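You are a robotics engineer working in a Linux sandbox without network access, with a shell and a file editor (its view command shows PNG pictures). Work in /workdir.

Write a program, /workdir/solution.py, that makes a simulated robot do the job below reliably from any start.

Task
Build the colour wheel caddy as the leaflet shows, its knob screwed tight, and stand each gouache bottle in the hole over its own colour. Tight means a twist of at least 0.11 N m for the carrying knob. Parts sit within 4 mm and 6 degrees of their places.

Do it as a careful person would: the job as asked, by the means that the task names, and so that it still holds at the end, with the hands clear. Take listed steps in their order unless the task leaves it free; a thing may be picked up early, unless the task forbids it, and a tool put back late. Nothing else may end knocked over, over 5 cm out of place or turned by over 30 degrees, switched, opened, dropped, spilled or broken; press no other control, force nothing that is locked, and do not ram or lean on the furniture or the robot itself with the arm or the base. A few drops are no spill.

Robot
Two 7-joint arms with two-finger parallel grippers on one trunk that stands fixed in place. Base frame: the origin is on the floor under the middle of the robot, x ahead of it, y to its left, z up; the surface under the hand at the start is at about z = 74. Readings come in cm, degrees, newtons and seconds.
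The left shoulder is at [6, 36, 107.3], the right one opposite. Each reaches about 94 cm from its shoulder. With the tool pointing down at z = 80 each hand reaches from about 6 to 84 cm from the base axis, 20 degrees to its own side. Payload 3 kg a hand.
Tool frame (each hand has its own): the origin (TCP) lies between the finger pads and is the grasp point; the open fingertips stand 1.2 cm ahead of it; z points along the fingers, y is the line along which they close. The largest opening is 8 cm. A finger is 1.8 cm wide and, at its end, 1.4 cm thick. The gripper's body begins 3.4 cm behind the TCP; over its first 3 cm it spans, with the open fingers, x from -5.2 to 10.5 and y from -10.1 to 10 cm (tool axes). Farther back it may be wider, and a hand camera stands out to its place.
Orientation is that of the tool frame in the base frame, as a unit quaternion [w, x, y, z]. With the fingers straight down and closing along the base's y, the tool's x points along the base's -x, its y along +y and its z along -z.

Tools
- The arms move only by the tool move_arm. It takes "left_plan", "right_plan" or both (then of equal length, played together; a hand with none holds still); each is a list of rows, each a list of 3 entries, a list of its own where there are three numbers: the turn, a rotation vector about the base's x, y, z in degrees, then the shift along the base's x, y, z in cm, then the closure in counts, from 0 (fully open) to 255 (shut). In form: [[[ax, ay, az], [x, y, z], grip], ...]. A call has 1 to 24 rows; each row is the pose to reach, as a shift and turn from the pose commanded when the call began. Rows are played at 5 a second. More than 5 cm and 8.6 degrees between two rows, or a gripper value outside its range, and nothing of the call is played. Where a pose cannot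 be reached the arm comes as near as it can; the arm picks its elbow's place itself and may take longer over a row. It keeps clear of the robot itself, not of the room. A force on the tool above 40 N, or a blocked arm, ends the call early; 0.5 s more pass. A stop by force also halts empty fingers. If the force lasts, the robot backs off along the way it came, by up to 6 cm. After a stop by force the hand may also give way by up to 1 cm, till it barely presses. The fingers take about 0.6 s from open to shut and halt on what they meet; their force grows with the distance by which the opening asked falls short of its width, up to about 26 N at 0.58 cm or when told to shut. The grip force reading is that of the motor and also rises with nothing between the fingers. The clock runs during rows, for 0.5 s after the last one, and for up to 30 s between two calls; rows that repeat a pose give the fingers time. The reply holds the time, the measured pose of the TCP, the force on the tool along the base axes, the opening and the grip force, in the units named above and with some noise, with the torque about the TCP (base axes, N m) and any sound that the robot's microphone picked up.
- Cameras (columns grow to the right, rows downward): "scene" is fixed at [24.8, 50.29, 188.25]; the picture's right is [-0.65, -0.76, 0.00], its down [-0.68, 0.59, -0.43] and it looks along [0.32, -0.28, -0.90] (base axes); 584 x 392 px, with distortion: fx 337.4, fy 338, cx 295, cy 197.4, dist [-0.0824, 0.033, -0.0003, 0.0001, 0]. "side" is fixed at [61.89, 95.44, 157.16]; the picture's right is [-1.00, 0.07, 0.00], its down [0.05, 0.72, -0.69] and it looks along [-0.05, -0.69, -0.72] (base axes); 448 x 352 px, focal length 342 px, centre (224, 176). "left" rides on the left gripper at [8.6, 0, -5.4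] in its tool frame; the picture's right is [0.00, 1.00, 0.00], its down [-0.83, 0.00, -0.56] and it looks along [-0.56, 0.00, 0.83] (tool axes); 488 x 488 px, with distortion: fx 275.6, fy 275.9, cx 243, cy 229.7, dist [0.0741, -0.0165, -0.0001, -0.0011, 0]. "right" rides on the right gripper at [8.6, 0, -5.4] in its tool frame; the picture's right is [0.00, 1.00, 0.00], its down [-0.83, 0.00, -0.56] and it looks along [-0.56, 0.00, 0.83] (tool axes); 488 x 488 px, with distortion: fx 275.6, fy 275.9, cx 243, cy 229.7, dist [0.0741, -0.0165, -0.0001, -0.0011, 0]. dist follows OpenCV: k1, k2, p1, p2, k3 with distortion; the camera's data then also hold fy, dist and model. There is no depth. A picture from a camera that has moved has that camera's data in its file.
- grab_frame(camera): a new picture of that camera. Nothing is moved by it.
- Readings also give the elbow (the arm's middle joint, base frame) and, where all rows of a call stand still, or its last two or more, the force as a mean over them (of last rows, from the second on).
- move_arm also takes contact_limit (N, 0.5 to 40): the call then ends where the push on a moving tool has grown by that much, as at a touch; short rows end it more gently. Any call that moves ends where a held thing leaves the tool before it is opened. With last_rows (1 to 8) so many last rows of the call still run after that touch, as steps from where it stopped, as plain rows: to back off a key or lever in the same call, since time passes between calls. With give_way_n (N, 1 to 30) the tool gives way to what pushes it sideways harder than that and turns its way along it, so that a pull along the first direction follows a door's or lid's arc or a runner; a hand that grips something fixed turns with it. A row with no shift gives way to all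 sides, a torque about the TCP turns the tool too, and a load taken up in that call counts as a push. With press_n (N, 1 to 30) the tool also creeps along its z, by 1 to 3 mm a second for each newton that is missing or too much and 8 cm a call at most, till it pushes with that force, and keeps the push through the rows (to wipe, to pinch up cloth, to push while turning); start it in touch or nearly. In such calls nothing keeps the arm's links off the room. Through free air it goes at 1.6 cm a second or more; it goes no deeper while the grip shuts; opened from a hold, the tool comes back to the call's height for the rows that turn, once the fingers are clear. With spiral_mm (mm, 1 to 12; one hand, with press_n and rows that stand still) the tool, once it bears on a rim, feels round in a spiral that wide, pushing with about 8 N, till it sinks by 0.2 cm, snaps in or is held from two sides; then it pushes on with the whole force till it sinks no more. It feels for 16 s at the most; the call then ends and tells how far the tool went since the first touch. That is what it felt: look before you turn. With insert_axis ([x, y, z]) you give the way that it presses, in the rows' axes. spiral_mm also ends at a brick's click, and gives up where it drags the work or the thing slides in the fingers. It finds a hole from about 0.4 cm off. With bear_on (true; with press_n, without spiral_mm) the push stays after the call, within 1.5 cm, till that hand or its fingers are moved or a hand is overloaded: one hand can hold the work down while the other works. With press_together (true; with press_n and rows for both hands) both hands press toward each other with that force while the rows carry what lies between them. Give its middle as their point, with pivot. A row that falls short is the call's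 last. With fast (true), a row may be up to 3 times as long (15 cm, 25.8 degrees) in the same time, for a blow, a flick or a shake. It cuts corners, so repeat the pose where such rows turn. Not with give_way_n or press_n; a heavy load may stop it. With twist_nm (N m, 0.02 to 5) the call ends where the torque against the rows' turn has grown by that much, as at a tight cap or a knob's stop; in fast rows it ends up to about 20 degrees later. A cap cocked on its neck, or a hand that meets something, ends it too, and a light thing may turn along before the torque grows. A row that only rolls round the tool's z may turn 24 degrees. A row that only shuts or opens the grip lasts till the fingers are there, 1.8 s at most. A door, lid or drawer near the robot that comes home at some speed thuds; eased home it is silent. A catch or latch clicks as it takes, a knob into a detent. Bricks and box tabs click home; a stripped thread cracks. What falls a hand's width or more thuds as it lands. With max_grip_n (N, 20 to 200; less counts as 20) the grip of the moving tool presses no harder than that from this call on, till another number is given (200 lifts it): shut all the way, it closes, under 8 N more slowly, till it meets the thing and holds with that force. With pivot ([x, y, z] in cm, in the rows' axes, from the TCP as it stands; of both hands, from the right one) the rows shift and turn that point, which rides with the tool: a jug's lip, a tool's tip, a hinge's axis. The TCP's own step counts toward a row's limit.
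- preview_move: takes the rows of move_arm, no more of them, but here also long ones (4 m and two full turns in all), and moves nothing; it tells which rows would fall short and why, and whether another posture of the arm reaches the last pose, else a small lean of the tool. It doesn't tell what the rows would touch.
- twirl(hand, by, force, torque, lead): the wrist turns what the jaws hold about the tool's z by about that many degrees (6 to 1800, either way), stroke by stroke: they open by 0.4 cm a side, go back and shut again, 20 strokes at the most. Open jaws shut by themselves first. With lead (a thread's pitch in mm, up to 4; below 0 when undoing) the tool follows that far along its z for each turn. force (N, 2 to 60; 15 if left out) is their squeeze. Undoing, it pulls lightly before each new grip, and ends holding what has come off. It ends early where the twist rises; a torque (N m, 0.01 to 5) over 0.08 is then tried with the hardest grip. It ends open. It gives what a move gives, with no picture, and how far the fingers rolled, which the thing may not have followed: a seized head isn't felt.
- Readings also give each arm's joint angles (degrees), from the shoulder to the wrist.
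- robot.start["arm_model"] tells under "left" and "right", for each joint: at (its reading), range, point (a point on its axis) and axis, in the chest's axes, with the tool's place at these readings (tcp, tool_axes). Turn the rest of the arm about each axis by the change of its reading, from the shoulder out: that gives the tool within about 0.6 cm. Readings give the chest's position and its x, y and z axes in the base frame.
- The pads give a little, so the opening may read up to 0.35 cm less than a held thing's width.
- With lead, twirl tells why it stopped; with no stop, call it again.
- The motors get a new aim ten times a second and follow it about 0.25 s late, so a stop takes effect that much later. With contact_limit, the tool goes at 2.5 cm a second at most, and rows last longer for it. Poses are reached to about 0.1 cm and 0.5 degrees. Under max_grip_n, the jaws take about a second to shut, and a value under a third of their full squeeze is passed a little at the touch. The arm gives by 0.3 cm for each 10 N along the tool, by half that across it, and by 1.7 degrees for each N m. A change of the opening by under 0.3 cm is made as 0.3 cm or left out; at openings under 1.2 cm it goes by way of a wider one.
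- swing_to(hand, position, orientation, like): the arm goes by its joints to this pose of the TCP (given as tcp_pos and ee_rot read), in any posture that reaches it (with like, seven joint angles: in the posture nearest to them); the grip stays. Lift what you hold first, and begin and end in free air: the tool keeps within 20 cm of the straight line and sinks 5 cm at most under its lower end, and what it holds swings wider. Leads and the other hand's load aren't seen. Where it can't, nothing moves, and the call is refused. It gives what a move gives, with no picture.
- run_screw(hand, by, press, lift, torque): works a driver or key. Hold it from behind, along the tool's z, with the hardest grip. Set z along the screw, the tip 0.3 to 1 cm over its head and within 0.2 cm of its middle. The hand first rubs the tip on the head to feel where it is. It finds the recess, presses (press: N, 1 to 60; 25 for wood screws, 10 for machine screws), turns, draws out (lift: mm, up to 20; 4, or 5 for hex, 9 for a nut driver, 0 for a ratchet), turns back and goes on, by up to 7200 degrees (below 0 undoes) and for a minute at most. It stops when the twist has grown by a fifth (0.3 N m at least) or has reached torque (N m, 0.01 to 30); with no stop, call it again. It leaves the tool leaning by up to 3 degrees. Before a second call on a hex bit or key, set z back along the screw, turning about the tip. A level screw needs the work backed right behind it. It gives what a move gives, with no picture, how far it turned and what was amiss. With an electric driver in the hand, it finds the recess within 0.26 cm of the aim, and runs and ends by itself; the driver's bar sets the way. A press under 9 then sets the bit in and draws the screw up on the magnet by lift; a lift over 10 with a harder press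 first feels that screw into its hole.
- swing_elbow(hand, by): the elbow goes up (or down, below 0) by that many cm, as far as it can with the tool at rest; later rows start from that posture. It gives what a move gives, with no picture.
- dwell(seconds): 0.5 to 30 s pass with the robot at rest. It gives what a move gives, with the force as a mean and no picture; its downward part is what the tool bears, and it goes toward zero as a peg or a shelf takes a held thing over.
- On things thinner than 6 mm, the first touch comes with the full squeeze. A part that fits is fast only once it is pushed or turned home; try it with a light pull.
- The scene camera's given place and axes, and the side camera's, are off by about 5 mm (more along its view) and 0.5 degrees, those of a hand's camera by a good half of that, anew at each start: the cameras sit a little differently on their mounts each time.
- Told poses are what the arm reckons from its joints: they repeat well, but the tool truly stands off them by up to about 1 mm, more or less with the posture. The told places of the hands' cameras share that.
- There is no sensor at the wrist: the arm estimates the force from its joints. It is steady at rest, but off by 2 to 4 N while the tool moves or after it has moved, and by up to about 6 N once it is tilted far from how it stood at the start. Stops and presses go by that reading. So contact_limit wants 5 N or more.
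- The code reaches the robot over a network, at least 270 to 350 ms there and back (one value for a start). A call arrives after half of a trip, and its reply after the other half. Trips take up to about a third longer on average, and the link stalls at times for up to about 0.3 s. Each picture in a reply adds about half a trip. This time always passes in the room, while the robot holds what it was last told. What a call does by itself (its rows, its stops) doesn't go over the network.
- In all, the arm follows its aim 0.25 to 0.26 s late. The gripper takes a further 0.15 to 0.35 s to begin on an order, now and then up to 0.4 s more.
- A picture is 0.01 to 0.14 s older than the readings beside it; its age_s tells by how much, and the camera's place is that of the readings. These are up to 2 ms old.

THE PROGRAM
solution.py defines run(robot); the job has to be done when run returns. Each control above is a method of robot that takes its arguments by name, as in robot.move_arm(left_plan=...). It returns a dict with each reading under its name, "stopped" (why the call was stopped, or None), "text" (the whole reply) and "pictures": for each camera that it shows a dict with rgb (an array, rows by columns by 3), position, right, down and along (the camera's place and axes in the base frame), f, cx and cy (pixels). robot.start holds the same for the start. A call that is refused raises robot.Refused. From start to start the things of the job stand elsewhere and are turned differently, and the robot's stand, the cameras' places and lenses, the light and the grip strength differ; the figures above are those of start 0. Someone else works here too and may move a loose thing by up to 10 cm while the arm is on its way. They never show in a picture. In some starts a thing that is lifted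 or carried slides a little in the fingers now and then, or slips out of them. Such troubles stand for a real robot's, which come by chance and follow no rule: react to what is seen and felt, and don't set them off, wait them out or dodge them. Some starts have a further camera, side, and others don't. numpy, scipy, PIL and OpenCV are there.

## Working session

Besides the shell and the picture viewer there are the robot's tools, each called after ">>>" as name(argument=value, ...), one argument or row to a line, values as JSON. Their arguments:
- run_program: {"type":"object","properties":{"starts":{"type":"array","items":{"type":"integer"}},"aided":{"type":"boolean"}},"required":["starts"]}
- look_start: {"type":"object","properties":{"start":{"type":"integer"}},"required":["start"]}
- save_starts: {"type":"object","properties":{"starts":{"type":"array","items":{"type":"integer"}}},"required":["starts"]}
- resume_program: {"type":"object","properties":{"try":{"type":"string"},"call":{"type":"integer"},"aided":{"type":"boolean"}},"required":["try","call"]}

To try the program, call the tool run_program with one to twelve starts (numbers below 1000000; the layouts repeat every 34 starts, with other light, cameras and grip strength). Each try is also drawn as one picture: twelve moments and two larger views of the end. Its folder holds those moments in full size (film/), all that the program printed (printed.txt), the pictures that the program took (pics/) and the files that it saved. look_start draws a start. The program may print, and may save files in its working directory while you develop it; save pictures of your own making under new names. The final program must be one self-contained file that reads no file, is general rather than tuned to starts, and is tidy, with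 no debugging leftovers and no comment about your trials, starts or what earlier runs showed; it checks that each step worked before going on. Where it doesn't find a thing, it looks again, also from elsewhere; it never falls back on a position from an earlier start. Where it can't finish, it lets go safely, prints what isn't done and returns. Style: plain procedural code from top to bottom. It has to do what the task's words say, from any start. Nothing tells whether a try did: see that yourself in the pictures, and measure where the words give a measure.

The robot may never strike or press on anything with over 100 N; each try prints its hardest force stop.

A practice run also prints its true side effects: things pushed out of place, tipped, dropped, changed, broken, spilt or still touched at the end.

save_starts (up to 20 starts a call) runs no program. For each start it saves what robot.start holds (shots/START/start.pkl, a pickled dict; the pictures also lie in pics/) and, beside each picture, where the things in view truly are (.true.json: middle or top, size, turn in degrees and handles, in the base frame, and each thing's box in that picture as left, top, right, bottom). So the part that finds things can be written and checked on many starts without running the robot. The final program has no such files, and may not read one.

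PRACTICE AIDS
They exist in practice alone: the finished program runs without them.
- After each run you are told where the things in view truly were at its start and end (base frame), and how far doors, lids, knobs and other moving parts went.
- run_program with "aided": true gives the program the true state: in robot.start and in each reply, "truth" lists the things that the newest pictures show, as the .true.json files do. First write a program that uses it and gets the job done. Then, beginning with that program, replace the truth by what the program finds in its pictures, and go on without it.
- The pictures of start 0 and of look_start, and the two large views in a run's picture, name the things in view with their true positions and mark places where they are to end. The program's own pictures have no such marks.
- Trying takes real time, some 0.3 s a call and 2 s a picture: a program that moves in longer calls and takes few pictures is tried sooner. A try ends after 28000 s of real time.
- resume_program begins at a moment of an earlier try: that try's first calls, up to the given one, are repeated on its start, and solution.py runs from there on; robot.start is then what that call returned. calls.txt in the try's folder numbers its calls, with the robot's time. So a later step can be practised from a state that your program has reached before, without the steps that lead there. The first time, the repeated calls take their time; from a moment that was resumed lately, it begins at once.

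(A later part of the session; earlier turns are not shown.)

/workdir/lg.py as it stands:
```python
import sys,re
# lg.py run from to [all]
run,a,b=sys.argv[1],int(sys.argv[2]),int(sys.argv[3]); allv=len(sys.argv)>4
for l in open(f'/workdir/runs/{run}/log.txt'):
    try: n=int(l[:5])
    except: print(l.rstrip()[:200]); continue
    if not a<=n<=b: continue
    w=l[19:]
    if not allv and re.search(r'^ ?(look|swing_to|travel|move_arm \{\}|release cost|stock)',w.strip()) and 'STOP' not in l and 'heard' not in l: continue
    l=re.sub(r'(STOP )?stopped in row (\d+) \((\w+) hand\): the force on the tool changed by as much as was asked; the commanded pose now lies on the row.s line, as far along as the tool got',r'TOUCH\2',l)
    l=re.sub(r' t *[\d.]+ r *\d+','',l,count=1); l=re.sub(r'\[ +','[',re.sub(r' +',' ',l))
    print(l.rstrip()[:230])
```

```bash
cd /workdir && python3 lg.py 053_start236 80 145 all | cut -c1-260 | grep -v "move_arm {'contact" | head -70
```

```text
 80 look right
 80 plates [(([73.3, 26.2, 75.1]), 0, (0.94), 1572), (([73.3, 26.2, 75.1]), 0, (0.83), 1572), (([61.8, 22.3, 75.2]), 1, (0.22), 1421), (([61.8, 22.4, 75.1]), 0, (0.21), 1428), (([62.3, 31.3, 75.1]), 0, (0.17), 1333), (([62.4, 31.3
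 80 knob merits [(([63.1, -31.8, 76. ]), 81, (0.77))]
 80 pillar scores [(([48., 7.]), 0, (0.82)), (([56., 40.]), 0, (0.79)), (([58., 20.]), 0, (0.69)), (([58., 34.]), 0, (0.65)), (([56., 18.]), 0, (0.41)), (([54., 33.]), 0, (0.4)), (([55., 23.]), 0, (0.39))]
 80 stock plate None 0 [73.33 26.24 75.1 ] tilt 0 score 0.94 TRUE[guide e[0.03 0.04 0.09] tilt 0.0/0]
 80 stock bottle red 10 [73.08 -26.64 79.34] tilt 0 score 0.81 TRUE[red e[-0.02 -0.04 0.04] tilt 0.0/0]
 80 stock bottle yellow 47 [69.7 -33.3 79.33] tilt 0 score 0.82 TRUE[yellow e[-0. -0. 0.03] tilt 0.0/0]
 80 stock bottle green 114 [79.22 -28.78 79.34] tilt 0 score 0.82 TRUE[green e[0.02 -0.08 0.04] tilt 0.0/0]
 80 stock bottle orange 25 [78.17 -11.88 79.4 ] tilt 0 score 0.83 TRUE[orange e[-0.03 0.02 0.1 ] tilt 0.0/0]
 80 stock bottle purple 266 [88.03 -23.11 79.33] tilt 0 score 0.79 TRUE[purple e[0.03 -0.01 0.03] tilt 0.0/0]
 80 stock bottle teal 185 [86.95 -28.94 79.37] tilt 0 score 0.82 TRUE[teal e[-0.05 -0.04 0.07] tilt 0.0/0]
 80 stock bottle blue 231 [83.3 -5.27 79.36] tilt 0 score 0.81 TRUE[blue e[0. -0.07 0.06] tilt 0.0/0]
 80 stock bottle pink 333 [71.69 -45.12 75.4 ] tilt 90 score 0.76 TRUE[pink e[-0.01 -0.02 0. ] tilt 90.4/90]
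 80 stock knob None 0 [63.08 -31.79 76.01] tilt 81 score 0.77 TRUE[carrying e[-0.02 0.01 0.01] tilt 81.2/81]
 80 stock pillar None 0 [47.96 7.07 76.6 ] tilt 0 score 0.82 TRUE[spacer e[-0.04 -0.03 -0. ] tilt 0.0/0]
 80 stock pillar None 0 [55.69 40.44 76.67] tilt 0 score 0.79 TRUE[spacer e[-0.01 0.04 0.07] tilt 0.0/0]
 80 stock pillar None 0 [58.17 20.07 77.2 ] tilt 0 score 0.69 TRUE[spacer e[-0.03 -0.03 0. ] tilt 0.0/0]
 80 stock pillar None 0 [58.41 34.16 77.24] tilt 0 score 0.65 TRUE[spacer e[0.01 -0.04 0.04] tilt 0.0/0]
 80 CHECKPOINT []
 80 PLAN pillar None [47.96 7.07 76.6 ] tilt 0 right ((4.5, -30, 0, 1.8), (75)) cost 1.1 pillar 3 [65.36 -1.38 75.79] 0.0
 80 travel right [47.96 7.07 87.52] level 13.5 detour 0 room 2.8 q [48. 20. 0. 127. 64. 14. -87.]
 81 swing_to {'hand': 'right'} r [47.94, 7.06, 89.17] F [-1.0, 1.0, 0.1] w 8.0
 82 move_arm {} r [47.95, 7.08, 87.59] F [-0.6, 2.4, 0.3] w 8.0
 83 look right
 83 follow pillar None [47.95 7.13 76.56] moved [-0.01 0.06 -0.04] tilt 0.0 score 0.89 TRUE[spacer e[-0.05 0.03 -0.04] tilt 0.0/0]
 83 follow pillar None [58.23 20.14 77.15] moved [0.06 0.07 -0.05] tilt 0.0 score 0.88 TRUE[spacer e[0.03 0.04 -0.05] tilt 0.0/0]
 84 move_arm {} r [47.92, 7.18, 81.46] F [0.6, 3.3, -1.0] w 3.25
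 85 look right
 85 follow pillar None [47.95 7.08 76.62] moved [-0.01 -0.05 0.06] tilt 0.0 score 0.85 TRUE[spacer e[-0.05 -0.02 0.02] tilt 0.0/0]
 87 look right
 87 at grip [0. 0.01 -0. ] 0.84 TRUE[spacer e[-0.05 -0.01 0.02] tilt 0.0/0] tcp err [0.06 -0.05 -0.05]
 88 move_arm {} r [48.01, 7.03, 78.25] F [1.12, 0.77, 1.42] w 1.36
 89 look right
 90 move_arm {} r [47.95, 7.03, 80.29] F [-1.4, 1.2, 0.5] w 1.36
 91 move_arm {} r [47.95, 7.06, 84.26] F [-0.7, 0.1, 0.6] w 1.36
 92 look right
 92 hold pillar same 0.37 TRUE[spacer e[-0.02 -0.01 0.13] tilt 0.1/0]
 92 hold pillar SLID 0.11 [0.05 -0.01 0.09] turn [0.24 0.32 -0.14] score 0.72/0.80 gain 0.34/-0.42 TRUE[spacer e[-0.02 -0.01 0.13] tilt 0.1/0]
 92 release cost 0.14
 92 travel right [65.29 -1.42 85.12] level 13.5 detour 0 room 2.8 q [30. 27. 0. 118. 2. 5. -2.]
 93 move_arm {} r [47.98, 7.03, 91.88] F [-0.5, 1.4, -1.4] w 1.36
 94 swing_to {'hand': 'right'} r [65.29, -1.41, 91.88] F [-2.2, 1.6, 1.2] w 1.36
 95 move_arm {} r [65.27, -1.41, 85.2] F [-1.0, 1.2, 2.3] w 1.36
 96 look right
 96 hold pillar same 0.48 TRUE[spacer e[0.06 -0. 0.02] tilt 0.4/1]
 96 hold pillar 0.04 [-0.02 0.01 0.02] turn [-0.05 0.25 0.03] score 0.77/0.72 gain 0.07/0.05 TRUE[spacer e[0.06 -0. 0.02] tilt 0.4/1]
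 96 base [0. 0.02 0.02] -0.02 score 0.94 260 TRUE[colour e[-0.03 -0.01 0.02] tilt 0.0/0]
 99 look right
 99 hold pillar same 0.46 TRUE[spacer e[0.01 0.02 0. ] tilt 0.3/0]
 99 hold pillar 0.03 [-0. -0. 0.] turn [0.1 -0.53 -0.06] score 0.78/0.72 gain 0.07/0.05 TRUE[spacer e[0.01 0.02 0. ] tilt 0.3/0]
 99 base [0.01 -0.02 0.03] -0.02 score 0.89 258 TRUE[colour e[-0.03 -0.04 0.05] tilt 0.0/0]
 103 feel [0. 0. 0.] at [-0.01 -0.01 0.7 ] tool [-0.01 -0. ] [-0.9, 1.5, 1.4]
 104 move_arm {} r [65.36, -1.39, 81.7] F [-0.3, 1.3, 1.4] w 1.3
 105 move_arm {} r [65.36, -1.4, 81.37] F [-0.9, 2.2, 1.6] w 1.3
 107 feel [0.06 0.04 0. ] at [0.03 0.02 0.74] tool [0.04 0.01] [-0.9, 1.9, 2.5]
 108 move_arm {} r [65.41, -1.42, 81.7] F [-1.4, 1.7, -0.6] w 1.3
 109 move_arm {} r [65.41, -1.43, 81.54] F [-0.6, 3.4, 2.9] w 1.3
 111 feel [0.06 -0.06 0. ] at [0.03 -0.07 0.71] tool [-0.01 -0.07] [0.0, 1.2, 0.4]
 112 move_arm {} r [65.27, -1.37, 81.64] F [-0.1, 0.3, 0.2] w 1.3
 113 move_arm {} r [65.26, -1.42, 81.52] F [0.8, -0.9, 0.9] w 1.3
 115 feel [-0.04 0.08 0. ] at [-0. 0.04 0.7 ] tool [0.02 0.04] [-1.2, -0.1, -1.2]
 116 move_arm {} r [65.14, -1.34, 81.66] F [-3.0, 1.2, 1.4] w 1.3
 117 move_arm {} r [65.17, -1.4, 81.47] F [-2.6, 1.8, 1.7] w 1.3
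 119 feel [-0.08 0. 0. ] at [-0.11 0.03 0.68] tool [-0.08 0.08] [-0.7, -1.7, 3.6]
 120 move_arm {} r [65.26, -1.46, 81.66] F [-0.1, 0.9, 2.2] w 1.3
 121 move_arm {} r [65.25, -1.53, 81.39] F [-1.6, -0.3, 1.1] w 1.3
 123 feel [-0.06 -0.08 0. ] at [-0.02 -0.15 0.69] tool [-0.09 -0.12] [0.8, 0.1, 1.6]
 124 move_arm {} r [65.43, -1.36, 81.74] F [-1.8, 0.1, 0.8] w 1.3
 125 move_arm {} r [65.36, -1.49, 81.27] F [-5.0, 0.7, 0.7] w 1.3
 127 feel [0.12 0. 0. ] at [0.05 -0.05 0.79] tool [0.02 -0.07] [-2.6, -0.3, 2.0]
```

```bash
cd /workdir && sed -n 280,325p src/f_handle.py; cat src/e_stock.py
```

```text
    def better(found, slides, sides, swings):
        axis = before["R"][:, 2]
        fits = [fit_in_hand(dict(before, c=R @ (before["c"] + slide * axis + side * np.cross(axis, [0, 1, 0])), R=R @ before["R"]), view)
                for slide in slides for side in sides for R in turn(np.outer(swings, [0, 1, 0]))]
        fits = [fit_in_hand(t, view) for t in fits if t["score"] > 0.9 * found["score"] and gain(t) > enough]
        fits = [t for t in fits if t["score"] > max(1.12 * found["score"], 0.5) and match(t) > 0.8 * match(found)]
        return max(fits, key=lambda t: t["score"] * match(t), default=found)

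    note("hold", held["kind"], "same %.2f" % sameness(before, view, old_view), truth_error(in_room(held, view["P"], view["R"])))  #D
    if sameness(before, view, old_view) > 0.65:
        state["as seen"] = before, view
        return view
    enough = max(0.6 + 2 * gain(before), 0.1)
    found = better(fit_in_hand(fit_in_hand(before, view), view), np.arange(-2.4, 2.5, 0.4), [0], [0])
    if change(found) > 0.35 or found["score"] < 0.8 * before["score"]:
        found = better(found, np.arange(-2.1, 2.2, 0.7), [0, -0.5, 0.5], [0, -8, 8, -18, 18, -30, 30, -44, 44, -58, 58])
    note("hold", held["kind"], "SLID" * int(gain(found) > enough), "%.2f" % change(found), middle(found) - middle(before), "turn", turn_vector(found["R"] @ before["R"].T), "score %.2f/%.2f gain %.2f/%.2f" % (found["score"], before["score"], gain(found), gain(before)), truth_error(in_room(held, view["P"], view["R"])))  #D
    if gain(found) > enough:
        dump("hold", (view, held, before, found, old_view))  #D
        spin = found["R"] @ before["R"].T
        state["held"], state["as seen"] = dict(held, c=found["c"] + spin @ (held["c"] - before["c"]), R=spin @ held["R"]), (found, view)
    return view


def tool_for(hand, goal, R):
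    """The tool pose nearest to the axes R that brings the held thing to a goal."""
    held = state["held"]
    R = turn_onto(R @ held["R"][:, 2], goal["R"][:, 2]) @ R
    if held["kind"] == "plate":
        R = turn([0, 0, wrap(heading(goal["R"][:, 0]) - heading(R @ held["R"][:, 0]), 90)]) @ R
    P = goal["c"] - R @ held["c"]
    if not np.isfinite(pose_costs(hand, P[None] + 0.3 * UP, R[None], opening(hand), all_things(), leeway=0.3)[0]):
        raise RuntimeError(f"the {goal['kind']} has shifted too far in the fingers")
    return P, R


def release_costs(hand, goal):
    """The costs, places and axes of the tool poses that bring the held thing to a goal."""
    held = state["held"]
    R = np.array([goal["R"] @ turn([0, 0, spin]) @ held["R"].T for spin in range(0, 360, 90 if held["kind"] == "plate" else 5)])
    P = goal["c"] - R @ held["c"]
    cost = pose_costs(hand, P + 0.1 * UP, R, held["width"] + RELEASE_SLACK - 0.1, all_things(), 14 if "slot" in goal else 8)
    return cost + 6 * np.abs(R[:, 2, 1]), P, R



# ---------------------------------------------------------------- what is where

def kind_of(slot):
    return "bottle" if slot in HUE else slot.split()[0]


def seat(slot):
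    """The place of a part in the caddy."""
    if slot in HUE:
        local = polar(BOTTLE_RING, 45 * list(HUE).index(slot)) - POCKET_DEPTH * UP
    elif slot in PILLARS:
        local = polar(PIN_RING, 45 + 90 * PILLARS.index(slot)) - PEG * UP
    else:
        local = (PILLAR_BODY + PLATE_THICK + BOSS * (slot == "knob")) * UP
    return make(kind_of(slot), point_on(state["base"], local), state["base"]["R"], slot=slot, score=0.8)


def caddy():
    return [state["base"]] + [seat(slot) for slot in state["built"]] if state["base"] else []


def others(*things):
    return [t for t in all_things() if not any(t is u or t.get("slot", 0) == u.get("slot", 1) for u in things)]


def loose(kind):
    return [t for t in state["loose"] if t["kind"] == kind]


def lacking(kind):
    return sum(kind_of(slot) == kind for slot in SLOTS if slot not in state["built"]) - len(loose(kind))


def on_base(thing):
    return norm(flat(middle(thing) - state["base"]["c"])) < BASE_APOTHEM + 7 * (thing["kind"] == "plate")


def stray_plates():
    """The loose plate, if it lies on the base or the pillars."""
    return [plate for plate in loose("plate") if on_base(plate)]


def forget(thing):
    state["loose"] = [t for t in state["loose"] if t is not thing]


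def is_there(thing, views, rest):
    """Whether the views bear out a fitted thing."""
    if thing["kind"] == "bottle" and tilt(thing) > 30:
        paint = max(mean_likeness(side_colours(thing, views, rest, *band), thing["paint"]) for band in ((0.3, 0.9), (4.6, 6.8)))
        return thing["score"] > 0.33 and paint > (0.12 if thing["score"] > 0.52 else 0.4)
    if thing["kind"] == "pillar":
        floats = tilt(thing) < 3 and thing["c"][2] > support(middle(thing)) + 0.9
        return thing["score"] > 0.36 and not floats and solid_distance(middle(thing)[None], solids_of(rest))[0] > 0.3
    return thing["score"] > 0.42


def in_sight(thing, views):
    ends = point_on(thing, [[0, 0, 0.3], [0, 0, length(thing["kind"]) / 2], [0, 0, length(thing["kind"])]])
    solids = solids_of(others(thing))
    return [v for v in views if sees(v, ends, solids).sum() > 1 and norm(camera(v)[0] - ends[1]) < 48]


def support(points):
    """The height of the ground, or of the top of what is built, under some points."""
    top = (seat("plate") if "plate" in state["built"] else state["base"])["c"]
    return np.where((norm(flat(points - top)) < BASE_APOTHEM) & (points[..., 2] > top[2] - 1), top[2], ground(points))


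def laid_flat(thing):
    """A pillar or bottle that seems to lie on a level top, put exactly there."""
    centre, radius = middle(thing), state["scale"] * max(r for _, _, r in STACK[thing["kind"]])
    if thing["kind"] == "knob" or abs(tilt(thing) - 90) > 3 or abs(centre[2] - support(centre) - radius) > 0.25:
        return thing
    R = turn_onto(thing["R"][:, 2], flat(thing["R"][:, 2]))
    return dict(thing, c=flat(centre) + (support(centre) + radius) * UP + R @ (thing["c"] - centre), R=R @ thing["R"])


def follow(thing, views, slack=0.6):
    """Bring a loose thing's pose up to date; false if it is no longer there."""
    rest = others(thing)
    again = refine(thing, views, rest, slack)
    again = polish(again, views, rest) if len(views) > 2 or thing["kind"] == "bottle" and tilt(thing) < 8 else again
    if not is_there(again, views, rest) and tilt(thing) > 30:
        across = unit(np.cross(thing["R"][:, 2], UP))
        seeds = [dict(thing, c=thing["c"] + k * across) for k in (-2.4, -1.2, 1.2, 2.4)]
        again = max((refine(seed, views, rest, 0.9) for seed in seeds), key=lambda t: t["score"])
    note("follow", thing["kind"], thing.get("paint"), middle(again), "moved", middle(again) - middle(thing), "tilt %.1f score %.2f" % (tilt(again), again["score"]), truth_error(again))  #D
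    if is_there(again, views, rest):
        thing.update(laid_flat(again))
    return is_there(again, views, rest)


def name_bottles():
    """Give each loose bottle one of the paints that are still to be placed; green and teal tell how far all hues are off."""
    bottles, paints = loose("bottle"), [p for p in HUE if p not in state["built"]]
    for bottle in bottles:
        state["tints"].update({p: wrap(bottle["hue"] - HUE[p]) for p in ("green", "teal") if abs(wrap(bottle["hue"] - HUE[p])) < 15})
    tint = 0.4 * sum(state["tints"].values())
    misfit = np.array([[wrap(b["hue"] - tint - HUE[p]) ** 2 for p in paints] for b in bottles]).reshape(len(bottles), len(paints))
    named = {i: paints[k] for i, k in zip(*linear_sum_assignment(np.minimum(misfit, 30 ** 2))) if misfit[i, k] < 20 ** 2}
    for i, bottle in enumerate(bottles):
        bottle["paint"] = named.get(i)
        if i not in named:
            forget(bottle)


def add_bottles(bottles, views):
    for bottle in bottles:
        state["loose"].append(dict(bottle, hue=bottle_hue(bottle, views, all_things())))
    name_bottles()


def unseen_paints():
    return set(HUE) - {bottle["paint"] for bottle in loose("bottle")} - set(state["built"])


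def caddy_floor():
    """The top of what is built, as a floor that a dropped part may lie on."""
    floor = support(GRID + 200 * UP)
    return np.where(floor > ground(GRID), floor, np.inf)


def find_lacking(views, floors):
    if lacking("plate") and views:
        state["loose"] += find_plate(views, all_things())
    for floor in floors:
        if lacking("bottle"):
            add_bottles(find_standing_bottles(views, all_things(), floor), views)
        for paint in sorted(HUE, key=lambda p: p not in unseen_paints()):
            if any(abs(wrap(HUE[p] - HUE[paint])) < 40 for p in unseen_paints()):
                add_bottles(find_lying_bottle(views, all_things(), floor, paint), views)
        if lacking("knob"):
            state["loose"] += find_knob(views, all_things(), floor)
    if lacking("pillar"):
        found = sorted((p for floor in floors for p in find_pillars(views, all_things(), floor)), key=lambda p: -p["score"])
        note("pillar scores", [(middle(p)[:2].round(), round(tilt(p)), round(p["score"], 2)) for p in found[:7]])  #D
        found = [p for p in found if p["score"] > 0.48 - 0.04 * state["surveys"] and is_there(p, views, all_things())
                 and all(norm(middle(p) - place) > 1 for place in state["no pillar"])]
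        state["loose"] += found[:lacking("pillar")]


def take_stock(views, dropped=False):
    """Check the known loose things against the views, and search the views for those that lack."""
    for thing in list(state["loose"]):
        if len(in_sight(thing, views)) > 1 and not follow(thing, views):
            forget(thing)
    if dropped and views:
        find_in_seats(views)
    if views:
        find_lacking(views, [desk_floor()] + [caddy_floor()] * dropped)
    for thing in state["loose"]:  #D
        note("stock", thing["kind"], thing.get("paint"), "%.0f" % (thing.get("hue") or 0), middle(thing), "tilt %.0f score %.2f" % (tilt(thing), thing["score"]), truth_error(thing))  #D


def sweep(hand, places, yaw, pitch):
    """Pictures from those of some places over the desk that the hand can get to."""
    R = tool_axes(yaw, pitch)
    P = np.array([[x, y, state["desk"] + 29] for x, y in places], float)
    views, fine = [], np.isfinite(pose_costs(hand, P, np.tile(R, (len(P), 1, 1)), 8, all_things()))
    make_way_for(hand)
    widen(hand)
    for place in P[fine]:
        travel(hand, place, R)
        views.append(look(hand))
    return views


def survey(turned=0):
    """Pictures of the whole desk, taken along the board; each round looks from other places."""
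    board, views = state["board"], []
    shift = (0, 7, -6)[turned % 3]
    for hand in HANDS:
        columns = [c for c in np.arange(-52, 53, 17) + shift if (point_on(board, [0, c, 0])[1] > 2) == (hand == "left")]
        rows = [(v + shift / 2, u) for k, u in enumerate(columns) for v in (-27, -9, 8)[::1 - 2 * (k % 2)]]
        places = [(board["c"] + board["R"] @ [v, u, 0])[:2] for v, u in rows]
        if places:
            views += sweep(hand, places, (0, -25, 25)[turned % 3] * SIDE[hand], 5)
    return views


def set_up():
    """Find the base and the furniture, calibrate both hand cameras and take stock of the parts."""
    state.update(base=None, leaflet=None, loose=[], tints={}, desk=DESK_HEIGHT, scale=0.97, eye={h: np.zeros(6) for h in HANDS},
                 calibrated={h: False for h in HANDS}, white={h: np.array([215.0, 195, 170]) for h in HANDS})
    views = sweep("left", [(46, 42), (66, 42), (66, 18), (48, 10)], 0, 10)
    views += sweep("right", [(48, -10), (66, -6), (66, -30), (46, -30)], 0, 10)
    base = find_base(views)
    if not base:
        views += sweep("right", [(58, -18), (56, 4)], 25, 0) + sweep("left", [(56, 30), (58, 6)], -25, 0)
        base = find_base(views)
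    if not base:
        raise RuntimeError("the base was not found")
    for hand in HANDS:
        state["base"] = base
        own = [v for v in views if v["hand"] == hand] + look_at(base["c"], 5, [hand], 26)
        base = calibrate(hand, own, base, hand == HANDS[0])
    state["base"], state["desk"] = base, base["c"][2] - BASE_THICK * state["scale"] - BOARD_THICK
    find_furniture(views)
    views += survey()
    find_furniture(views)
    take_stock(views)
    find_cloth(views, all_things())
    dump("survey", views)  #D
    while state["surveys"] < 2 and any(lacking(kind_of(slot)) for slot in SLOTS):
        state["surveys"] += 1
        views += survey(state["surveys"])
        take_stock(views)


def search():
    """Look all over the desk, from new places each time, for a thing that has gone missing."""
    state["surveys"] += 1
    take_stock(survey(state["surveys"]), dropped=True)


def measure_caddy(views, carried=()):
    """Bring the poses of the base and of the plate on it up to date; false if they are not where they were."""
    base, reaches = state["base"], (12, 8, 5, 3, 2, 2)
    if "plate" in state["built"]:
        plate = seat("plate")
        found = fit(plate, views, [0.5, 0.5, 0.15], [0, 0, 4], reaches, solids_of(others(plate) + list(carried)))
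        note("plate", found["c"] - plate["c"], "%.2f" % wrap(heading(found["R"][:, 0]) - heading(plate["R"][:, 0])), "score %.2f" % found["score"], found["seen"])  #D
        if found["score"] < 0.55:
            return False
        seed = dict(base, c=base["c"] + found["c"] - plate["c"], R=found["R"])
        base = fit(seed, views, [0.1, 0.1, 0.03], [0, 0, 1], (4, 3, 2), solids_of(all_things()[1:] + list(carried)))
        base, state["plate"] = base if base["score"] > 0.6 else dict(seed, score=1), found
    else:
        base = fit(base, views, [0.5, 0.5, 0.15], [0, 0, 4], reaches, solids_of(all_things()[1:] + list(carried)))
    note("base", base["c"] - state["base"]["c"], "%.2f" % wrap(heading(base["R"][:, 0]) - heading(state["base"]["R"][:, 0])), "score %.2f" % base["score"], base["seen"], truth_error(base))  #D
    if base["score"] > 0.45:
        state["base"] = base
    return base["score"] > 0.45


def fit_at_seat(slot, views):
    part = seat(slot)
    twist, solids = [3, 3, 3 * (slot == "plate")], solids_of(others(part))
    home = fit(part, views, [0.2, 0.2, 0.1], twist, (5, 3, 2, 2), solids)
    seeds = [dict(part, c=part["c"] + rise * UP) for rise in (0, 0.8, 1.6)]
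    if home["score"] < 0.6 and part["kind"] in ("pillar", "knob"):
        seeds += [dict(part, R=turn(polar(lean, way))) for lean in (8, 15, 22) for way in range(0, 360, 480 // lean)]
    found = best_fit(seeds, views, [0.2, 0.2, 0.4], twist, (7, 5, 3, 2, 2), solids)
    found = home if home["score"] > 0.9 * found["score"] else found
    note("seated?", slot, middle(found) - middle(part), "tilt %.1f score %.2f" % (tilt(found), found["score"]), found["seen"], truth_error(found))  #D
    return make(part["kind"], found["c"], found["R"], score=found["score"], seen=found["seen"])


def sits(thing, slot):
    off = middle(thing) - middle(seat(slot))
    return norm(flat(off)) < 0.36 and abs(off[2]) < (1.2 if slot == "knob" else 0.36) and tilt(thing) < 5


def check_seat(slot, views):
    """Whether the views show a part at its place; if not, it counts as loose again."""
    found = fit_at_seat(slot, views)
    if found["seen"] < 30 or found["score"] > 0.4 and sits(found, slot):
        return True
    note("NOT SEATED", slot)  #D
    dump("unseated", views)  #D
    state["built"].remove(slot)
    if found["score"] > 0.5:
        state["loose"].append(dict(found, hue=HUE.get(slot)))
        name_bottles()
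    return False


def find_in_seats(views):
    """Look for a lost part in the caddy's open seats; one that is home counts as built unless it fell there."""
    slots = next((step for step in STEPS[:3] if not set(step) <= set(state["built"])), HUE)
    for slot in [s for s in slots if s not in state["built"]]:
        found = fit_at_seat(slot, views)
        if not lacking(kind_of(slot)) or found["score"] < 0.55 or found["seen"] < 60:
            continue
        if slot in HUE:
            found["hue"] = bottle_hue(found, views, all_things())
        state["loose"].append(found)
        name_bottles()
        if found["kind"] not in ("knob", state["fallen"]) and found.get("paint", slot) == slot and sits(found, slot):
            forget(found)
            state["built"].append(slot)


def check_caddy():
    """Look the caddy over: find it again if it was moved, and check the parts that show."""
    views = look_at(state["base"]["c"] + 3 * UP, 3, height=29)
    if not measure_caddy(views):
        views += look_at(state["base"]["c"], 4, height=36)
        state["base"] = find_base(views) or state["base"]
        if not measure_caddy(views) and "plate" in state["built"]:
            check_seat("plate", views)
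        if not measure_caddy(views):
            raise RuntimeError("the caddy was not found again")
    fixed = PILLARS * bool("plate" in state["built"] or stray_plates()) + ("plate", "knob") * state["tight"]
    for slot in [s for s in state["built"] if s not in fixed]:
        check_seat(slot, views)
    return views
```

```bash
cd /workdir && python3 lg.py 053_start236 99 180 all | cut -c1-220 | sed -n 5,200p | grep -v "^ *[0-9]* move_arm {} r" | head -50; grep -n "" runs/053_start236/log.txt | sed -n 1,3p | cut -c1-200; grep -E "^ *(100|101|102|103) " runs/053_start236/log.txt | cut -c1-260; cat pm.py; ls runs/053_start236/pics | head -80 | tr '\n' ' '
```

```text
 100 move_arm {'contact_limit': 8} r [65.28, -1.37, 81.89] F [-1.0, 3.4, -0.1] w 1.36
 101 move_arm {'contact_limit': 8} r [65.31, -1.41, 81.63] F [-1.5, 2.4, -1.5] w 1.36
 102 move_arm {'contact_limit': 6} r [65.29, -1.43, 81.09] F [-2.4, 1.1, 1.8] w 1.3 TOUCH8
 103 move_arm {'contact_limit': 6} r [65.28, -1.43, 81.09] F [-0.9, 1.5, 1.4] w 1.3 TOUCH5
 103 feel [0. 0. 0.] at [-0.01 -0.01 0.7 ] tool [-0.01 -0. ] [-0.9, 1.5, 1.4]
 106 move_arm {'contact_limit': 6} r [65.32, -1.4, 81.14] F [-0.7, 1.6, 1.7] w 1.3 TOUCH7
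 107 move_arm {'contact_limit': 6} r [65.32, -1.4, 81.13] F [-0.9, 1.9, 2.5] w 1.3 TOUCH4
 107 feel [0.06 0.04 0. ] at [0.03 0.02 0.74] tool [0.04 0.01] [-0.9, 1.9, 2.5]
 110 move_arm {'contact_limit': 6} r [65.33, -1.49, 81.1] F [0.0, 1.4, 0.5] w 1.3 TOUCH8
 111 move_arm {'contact_limit': 6} r [65.32, -1.49, 81.1] F [0.0, 1.2, 0.4] w 1.3 TOUCH4
 111 feel [0.06 -0.06 0. ] at [0.03 -0.07 0.71] tool [-0.01 -0.07] [0.0, 1.2, 0.4]
 114 move_arm {'contact_limit': 6} r [65.28, -1.38, 81.08] F [-1.4, -0.4, -0.6] w 1.3 TOUCH6
 115 move_arm {'contact_limit': 6} r [65.29, -1.38, 81.09] F [-1.2, -0.1, -1.2] w 1.3 TOUCH5
 115 feel [-0.04 0.08 0. ] at [-0. 0.04 0.7 ] tool [0.02 0.04] [-1.2, -0.1, -1.2]
 118 move_arm {'contact_limit': 6} r [65.19, -1.38, 81.08] F [-1.4, 0.5, 1.6] w 1.3 TOUCH8
 119 move_arm {'contact_limit': 6} r [65.18, -1.39, 81.07] F [-0.7, -1.7, 3.6] w 1.3 TOUCH5
 119 feel [-0.08 0. 0. ] at [-0.11 0.03 0.68] tool [-0.08 0.08] [-0.7, -1.7, 3.6]
 122 move_arm {'contact_limit': 6} r [65.27, -1.55, 81.08] F [-0.4, 0.7, 0.6] w 1.3 TOUCH8
 123 move_arm {'contact_limit': 6} r [65.27, -1.57, 81.08] F [0.8, 0.1, 1.6] w 1.3 TOUCH4
 123 feel [-0.06 -0.08 0. ] at [-0.02 -0.15 0.69] tool [-0.09 -0.12] [0.8, 0.1, 1.6]
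 126 move_arm {'contact_limit': 6} r [65.35, -1.48, 81.18] F [-3.1, -0.3, 1.3] w 1.3 TOUCH5
 127 move_arm {'contact_limit': 6} r [65.34, -1.47, 81.18] F [-2.6, -0.3, 2.0] w 1.3 TOUCH4
 127 feel [0.12 0. 0. ] at [0.05 -0.05 0.79] tool [0.02 -0.07] [-2.6, -0.3, 2.0]
 130 move_arm {'contact_limit': 6} r [65.31, -1.32, 81.22] F [-1.8, 2.5, 3.1] w 1.3 TOUCH8
 131 move_arm {'contact_limit': 6} r [65.3, -1.32, 81.21] F [-1.5, 2.4, 2.7] w 1.3 TOUCH5
 131 feel [0.04 0.12 0. ] at [0.01 0.1 0.82] tool [0.06 0.08] [-1.5, 2.4, 2.7]
 134 move_arm {'contact_limit': 6} r [65.25, -1.46, 81.14] F [-0.9, 3.2, 0.1] w 1.3 TOUCH7
 135 move_arm {'contact_limit': 6} r [65.24, -1.46, 81.14] F [-1.2, 2.3, 0.5] w 1.3 TOUCH5
 135 feel [-0.08 -0.06 0. ] at [-0.05 -0.04 0.75] tool [-0.06 -0.01] [-1.2, 2.3, 0.5]
 139 look right
 139 hold pillar same -0.18 TRUE[spacer e[-0.18 -0.17 0.71] tilt 0.3/9]
 139 hold pillar SLID 0.12 [-0.05 0.01 -0.09] turn [-0.05 -1.15 0.03] score 0.63/0.72 gain 0.25/-0.34 TRUE[spacer e[-0.18 -0.17 0.71] tilt 0.3/9]
 139 base [-0.09 -0.04 -0.02] -0.34 score 0.91 256 TRUE[colour e[-0.02 0.02 0.03] tilt 0.0/0]
 140 move_arm {'contact_limit': 8} r [65.26, -1.41, 83.2] F [-0.6, 0.2, 1.5] w 1.3
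 141 move_arm {'contact_limit': 8} r [65.2, -1.47, 82.25] F [-2.7, 0.6, 0.7] w 1.3
 142 look right
 142 hold pillar same 0.70 TRUE[spacer e[-0.17 -0.12 0.82] tilt 0.2/10]
 142 base [-0.01 0.01 -0.01] -0.02 score 0.90 258 TRUE[colour e[-0.03 0.04 0.03] tilt 0.0/0]
 143 move_arm {'contact_limit': 8} r [65.27, -1.38, 81.79] F [-1.7, 1.9, 1.8] w 1.3
 144 move_arm {'contact_limit': 8} r [65.16, -1.45, 81.76] F [-2.8, 1.6, 5.6] w 1.3
 145 move_arm {'contact_limit': 6} r [65.18, -1.51, 81.73] F [-2.0, 2.0, 0.2] w 1.3 TOUCH5
 145 feel [0. 0. 0.] at [-0.03 -0.08 1.47] tool [-0.07 -0.06] [-2.0, 2.0, 0.2]
 148 move_arm {'contact_limit': 6} r [65.23, -1.41, 81.75] F [-1.0, 2.2, 0.5] w 1.3 TOUCH7
 149 move_arm {'contact_limit': 6} r [65.26, -1.41, 81.74] F [-1.2, 1.6, 0.2] w 1.3 TOUCH5
 149 feel [0.04 0.04 0. ] at [0.05 0.02 1.48] tool [0.05 -0.01] [-1.2, 1.6, 0.2]
 152 move_arm {'contact_limit': 6} r [65.14, -1.44, 81.76] F [-1.6, -1.1, 0.4] w 1.3 TOUCH8
 153 move_arm {'contact_limit': 6} r [65.17, -1.42, 81.75] F [-2.0, -0.2, 0.7] w 1.3 TOUCH5
 153 feel [-0.08 0.04 0. ] at [-0.04 0.01 1.49] tool [-0.03 0.03] [-2.0, -0.2, 0.7]
 156 move_arm {'contact_limit': 6} r [65.22, -1.24, 81.73] F [-0.8, 1.3, 0.8] w 1.3 TOUCH8
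 157 move_arm {'contact_limit': 6} r [65.18, -1.29, 81.73] F [-1.1, 1.9, 0.7] w 1.3 TOUCH4
1:   0 t   0.0 r   0 CHECKPOINT []
2:   0 t   0.0 r   0 travel right [ 30. -38. 134.] level 13.5 detour 0 room 2.8 q [ -5. -49.  -0. 120.  -0. 109.  -5.]
3:   1 t   2.2 r   2 swing_to {'hand': 'right'} l [53.95, 12.64, 108.51] F [1.3, 2.2, -0.4] w 8.0  
 100 t 196.9 r 326 move_arm {'contact_limit': 8} r [65.28, -1.37, 81.89] F [-1.0, 3.4, -0.1] w 1.36  
 101 t 198.2 r 328 move_arm {'contact_limit': 8} r [65.31, -1.41, 81.63] F [-1.5, 2.4, -1.5] w 1.36  
 102 t 200.5 r 333 move_arm {'contact_limit': 6} r [65.29, -1.43, 81.09] F [-2.4, 1.1, 1.8] w 1.3 STOP stopped in row 8 (right hand): the force on the tool changed by as much as was asked; the commanded pose now lies on the row's line, as far along as the tool
 103 t 202.3 r 338 move_arm {'contact_limit': 6} r [65.28, -1.43, 81.09] F [-0.9, 1.5, 1.4] w 1.3 STOP stopped in row 5 (right hand): the force on the tool changed by as much as was asked; the commanded pose now lies on the row's line, as far along as the tool
 103 t 202.3 r 338 feel [0. 0. 0.] at [-0.01 -0.01  0.7 ] tool [-0.01 -0.  ] [-0.9, 1.5, 1.4]
import sys,cv2,numpy as np,glob,os
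# pm.py run x0 y0 x1 y1 zoom calls...
run=sys.argv[1]; x0,y0,x1,y1=map(int,sys.argv[2:6]); z=float(sys.argv[6]); ims=[]
looks=[int(l[:5]) for l in open(f'/workdir/runs/{run}/log.txt') if ' look ' in l]
pics=sorted(glob.glob(f'/workdir/runs/{run}/pics/*.png'),key=lambda f:int(os.path.basename(f).split('_')[0]))[-len(looks):]
for n in sys.argv[7:]:
    k=int(np.argmin(np.abs(np.array(looks)-int(n))))
    im=cv2.resize(cv2.imread(pics[k])[y0:y1,x0:x1],None,fx=z,fy=z,interpolation=cv2.INTER_CUBIC); cv2.putText(im,str(looks[k]),(3,14),0,.5,(255,255,255)); ims.append(im)
c=min(len(ims),max(1,1300//ims[0].shape[1]))
while len(ims)%c: ims.append(0*ims[0])
cv2.imwrite('/workdir/v/m.png',np.vstack([np.hstack(ims[i:i+c]) for i in range(0,len(ims),c)]))
000_left.json 000_left.png 000_right.json 000_right.png 000_scene.json 000_scene.png 000_side.json 000_side.png 003_left.json 003_left.png 006_left.json 006_left.png 009_left.json 009_left.png 011_left.json 011_left.png 015_right.json 015_right.png 018_right.json 018_right.png 020_right.json 020_right.png 022_right.json 022_right.png 027_left.json 027_left.png 029_left.json 029_left.png 032_left.json 032_left.png 034_left.json 034_left.png 037_left.json 037_left.png 041_right.json 041_right.png 044_right.json 044_right.png 046_right.json 046_right.png 049_right.json 049_right.png 051_right.json 051_right.png 055_left.json 055_left.png 057_left.json 057_left.png 060_left.json 060_left.png 062_left.json 062_left.png 065_left.json 065_left.png 067_left.json 067_left.png 069_left.json 069_left.png 072_left.json 072_left.png 075_left.json 075_left.png 079_right.json 079_right.png 081_right.json 081_right.png 083_right.json 083_right.png 086_right.json 086_right.png 088_right.json 088_right.png 090_right.json 090_right.png 093_right.json 093_right.png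 095_right.json 095_right.png 097_right.json 097_right.png 
```

```bash
cd /workdir && python3 pm.py 053_start236 150 260 340 488 2.2 89 92 99 139 142 && echo ok
```

```text
ok
```

View /workdir/v/m.png

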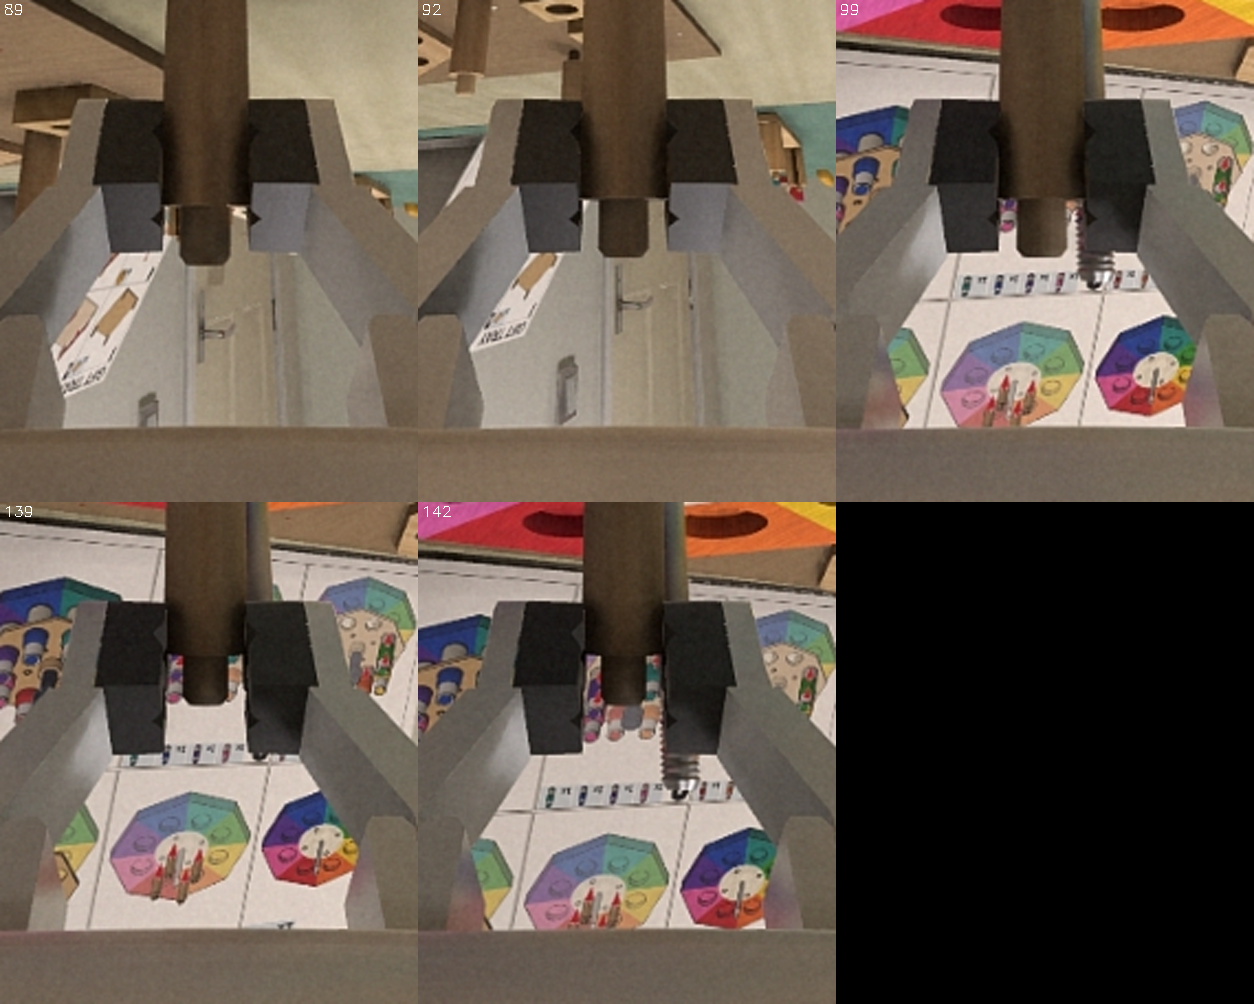

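```bash
cd /workdir && python3 lg.py 053_start236 349 423 all | cut -c1-200 | grep -v "stock bottle\|follow bottle\|travel\|swing_to" | head -90
```

```text
 349 look right
 349 hold pillar same 0.83 TRUE[spacer e[-0.02 -0. 0.03] tilt 0.3/179]
 349 base [-0.04 -0.03 -0.03] -0.04 score 0.97 209 TRUE[colour e[-0.02 0.01 0.05] tilt 0.0/0]
 350 move_arm {'contact_limit': 8} r [69.95, -1.08, 83.16] F [-0.4, 0.5, 0.9] w 1.36
 351 move_arm {'contact_limit': 8} r [70.05, -1.13, 82.3] F [1.0, 0.8, 1.3] w 1.36
 352 look right
 352 hold pillar same 0.92 TRUE[spacer e[-0.01 -0.01 -0.06] tilt 0.1/179]
 352 base [0. -0.01 -0.01] 0.01 score 0.96 194 TRUE[colour e[-0.02 0. 0.05] tilt 0.0/0]
 353 move_arm {'contact_limit': 8} r [70.08, -1.12, 81.82] F [1.0, 1.2, -0.2] w 1.36
 354 move_arm {'contact_limit': 8} r [69.96, -1.13, 81.52] F [0.7, 2.4, -0.3] w 1.36
 355 move_arm {'contact_limit': 6} r [69.99, -1.09, 80.86] F [0.6, 2.2, 0.2] w 1.36 TOUCH10
 356 move_arm {'contact_limit': 6} r [69.99, -1.09, 80.86] F [0.7, 1.8, 0.3] w 1.36 TOUCH5
 356 feel [0. 0. 0.] at [-0.03 0.03 0.57] tool [-0.04 -0. ] [0.7, 1.8, 0.3]
 357 move_arm {} r [70.07, -1.2, 81.45] F [2.4, 0.2, 1.3] w 1.36
 358 move_arm {} r [70.07, -1.2, 81.15] F [0.3, 0.8, 1.6] w 1.36
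 359 move_arm {'contact_limit': 6} r [70.08, -1.11, 80.96] F [-0.1, 0.7, 0.4] w 1.36 TOUCH6
 360 move_arm {'contact_limit': 6} r [70.07, -1.16, 80.94] F [0.3, 0.5, -0.1] w 1.36 TOUCH4
 360 feel [0.04 -0.04 0. ] at [0.05 -0.04 0.65] tool [0.07 0. ] [0.3, 0.5, -0.1]
 361 move_arm {} r [70.08, -1.2, 81.57] F [1.4, -0.6, -1.1] w 1.36
 362 move_arm {} r [69.96, -1.19, 81.17] F [-0.2, 1.3, -0.6] w 1.36
 363 move_arm {'contact_limit': 6} r [69.96, -1.21, 80.94] F [-0.6, 1.0, 0.1] w 1.36 TOUCH6
 364 move_arm {'contact_limit': 6} r [69.97, -1.2, 80.94] F [-0.5, 1.0, 0.0] w 1.36 TOUCH4
 364 feel [-0.04 -0.06 0. ] at [-0.05 -0.08 0.65] tool [0.02 -0.09] [-0.5, 1.0, 0.0]
 365 move_arm {} r [69.98, -1.14, 81.61] F [1.0, 1.0, -0.5] w 0.0 STOP stopped in row 3 (right hand): the held thing left the tool; the commanded pose is now the measured one
 365 MISHAP the pillar has slipped out of the fingers at call 365
 365 CHECKPOINT ['pillar 1']
 366 move_arm {} r [69.99, -1.13, 81.61] F [1.01, 1.19, -1.24] w 8.0
 367 move_arm {} r [69.99, -1.13, 88.72] F [1.6, 1.8, -0.9] w 8.0
 369 look right
 371 look right
 373 look right
 375 look right
 375 pillar scores []
 377 look right
 379 look right
 381 look right
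 381 base [0.01 0.05 -0.03] -0.01 score 0.94 764 TRUE[colour e[-0.01 -0.04 0.01] tilt 0.0/0]
 381 seated? pillar 2 [0.03 -0.01 -0.01] tilt 0.3 score 0.80 156 TRUE[spacer e[-0.01 -0.04 0.02] tilt 0.3/0]
 381 seated? pillar 3 [0.02 -0.02 -0.01] tilt 0.4 score 0.85 152 TRUE[spacer e[-0.01 0. 0.02] tilt 0.4/0]
 381 seated? pillar 1 [0.03 0.03 -0.01] tilt 0.3 score 0.89 155 TRUE[spacer e[0.04 0.02 0.02] tilt 0.3/0]
 381 seated? pillar 4 [-0.69 0.62 0.22] tilt 22.5 score 0.85 378 TRUE[spacer e[0.03 -0.04 -0.05] tilt 22.5/157]
 381 stock plate None 0 [73.34 26.22 75.14] tilt 0 score 0.98 TRUE[guide e[0.04 -0.08 0.12] tilt 0.0/0]
 381 stock knob None 0 [63.08 -31.79 76.01] tilt 81 score 0.77 TRUE[carrying e[-0.52 0.11 0.01] tilt 81.2/80]
 381 stock pillar None 0 [69.23 -0.34 78.75] tilt 22 score 0.85 TRUE[spacer e[0.03 -0.04 -0.05] tilt 22.5/157]
 381 CHECKPOINT ['pillar 1']
 383 look right
 385 look right
 387 look right
 387 follow pillar None [69.24 -0.36 78.76] moved [0.01 -0.02 0.01] tilt 22.4 score 0.82 TRUE[spacer e[0.04 -0.06 -0.04] tilt 22.4/157]
 387 PLAN pillar None [69.24 -0.36 78.76] tilt 22 right ((4.2, 42, 0, 0.9), (180)) cost 8.8 pillar 4 [69.92 -0.96 75.8 ] 0.0
 389 look right
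 389 follow pillar None [69.25 -0.42 78.71] moved [0.02 -0.06 -0.05] tilt 22.8 score 0.92 TRUE[spacer e[0.05 -0.12 -0.09] tilt 22.8/157]
 390 move_arm {} r [68.89, 0.01, 83.66] F [2.2, 0.3, -0.3] w 2.35
 391 look right
 391 follow pillar None [69.26 -0.43 78.67] moved [0.01 -0.01 -0.04] tilt 22.7 score 0.89 TRUE[spacer e[0.06 -0.13 -0.13] tilt 22.7/157]
 392 move_arm {'contact_limit': 9} r [68.88, -0.06, 79.91] F [-0.6, 2.0, -0.4] w 2.35
 393 look right
 393 at grip [0. -0. -0.01] 0.89 TRUE[spacer e[0.07 -0.13 -0.14] tilt 22.7/157] tcp err [0.01 0.01 -0.02]
 394 move_arm {} r [68.85, -0.07, 79.91] F [-0.5, 0.93, -0.56] w 1.42
 395 look right
 396 move_arm {} r [68.86, -0.06, 81.86] F [0.0, 1.0, -2.3] w 1.42
 397 move_arm {} r [68.84, -0.09, 85.84] F [0.5, -0.8, 0.4] w 1.42
 398 look right
 398 hold pillar same -0.17 TRUE[spacer e[0.06 -0.07 -0.15] tilt 22.8/157]
 398 hold pillar SLID 0.13 [0.04 -0.04 -0.1 ] turn [0.15 -0.4 0.14] score 0.78/0.48 gain 0.44/-0.12 TRUE[spacer e[0.06 -0.07 -0.15] tilt 22.8/157]
 398 release cost 2.43
 399 move_arm {} r [68.9, -0.09, 91.22] F [1.0, 2.2, -2.0] w 1.42
 401 move_arm {} r [70.05, -0.97, 84.67] F [0.4, 0.8, -0.6] w 1.42
 402 look right
 402 hold pillar same 0.83 TRUE[spacer e[-0.07 -0.04 -0.06] tilt 0.2/180]
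 402 base [-0.03 -0.11 0.02] -0.86 score 0.97 177 TRUE[colour e[-0.04 -0.05 0.03] tilt 0.0/0]
 403 move_arm {'contact_limit': 8} r [69.89, -1.09, 82.71] F [0.3, 0.7, -1.3] w 1.42
 404 move_arm {'contact_limit': 8} r [69.84, -1.09, 81.85] F [-0.5, 0.6, -1.7] w 1.42
 405 look right
 405 hold pillar same 0.97 TRUE[spacer e[-0.02 -0.08 -0.11] tilt 0.2/180]
 405 base [0.01 0. 0.02] -0.01 score 0.96 170 TRUE[colour e[-0.03 -0.05 0.05] tilt 0.0/0]
 406 move_arm {'contact_limit': 8} r [69.93, -1.1, 81.37] F [-0.2, 1.2, -1.5] w 1.42
 407 move_arm {'contact_limit': 8} r [69.91, -1.11, 80.97] F [1.1, 2.3, 0.9] w 1.42
 408 move_arm {'contact_limit': 6} r [69.93, -1.06, 79.71] F [-0.6, 2.0, 0.2] w 1.42 TOUCH17
 409 move_arm {'contact_limit': 6} r [69.89, -1.05, 79.71] F [-0.7, 0.8, -0.5] w 1.42 TOUCH4
 409 feel [0. 0. 0.] at [-0.01 0.05 -0.15] tool [-0.05 -0.01] [-0.7, 0.8, -0.5]
 410 move_arm {} r [69.9, -1.04, 79.71] F [-0.47, 1.38, 0.56] w 2.44
 411 move_arm {} r [69.84, -1.1, 82.21] F [-0.6, 1.4, 0.3] w 2.44
 412 move_arm {} r [69.82, -1.1, 85.7] F [-0.8, 1.4, -2.0] w 2.44
 413 look right
 414 move_arm {} r [69.85, -1.14, 91.73] F [-1.4, -0.4, -2.1] w 2.44
 415 look right
 415 base [-0.01 0.01 -0.04] -0.02 score 0.97 385 TRUE[colour e[-0.04 -0.04 0.02] tilt 0.0/0]
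 415 seated? pillar 4 [-0.01 -0.02 -0.01] tilt 0.5 score 0.88 104 TRUE[spacer e[-0.04 -0.02 0.02] tilt 0.5/180]
 415 CHECKPOINT ['pillar 4']
```

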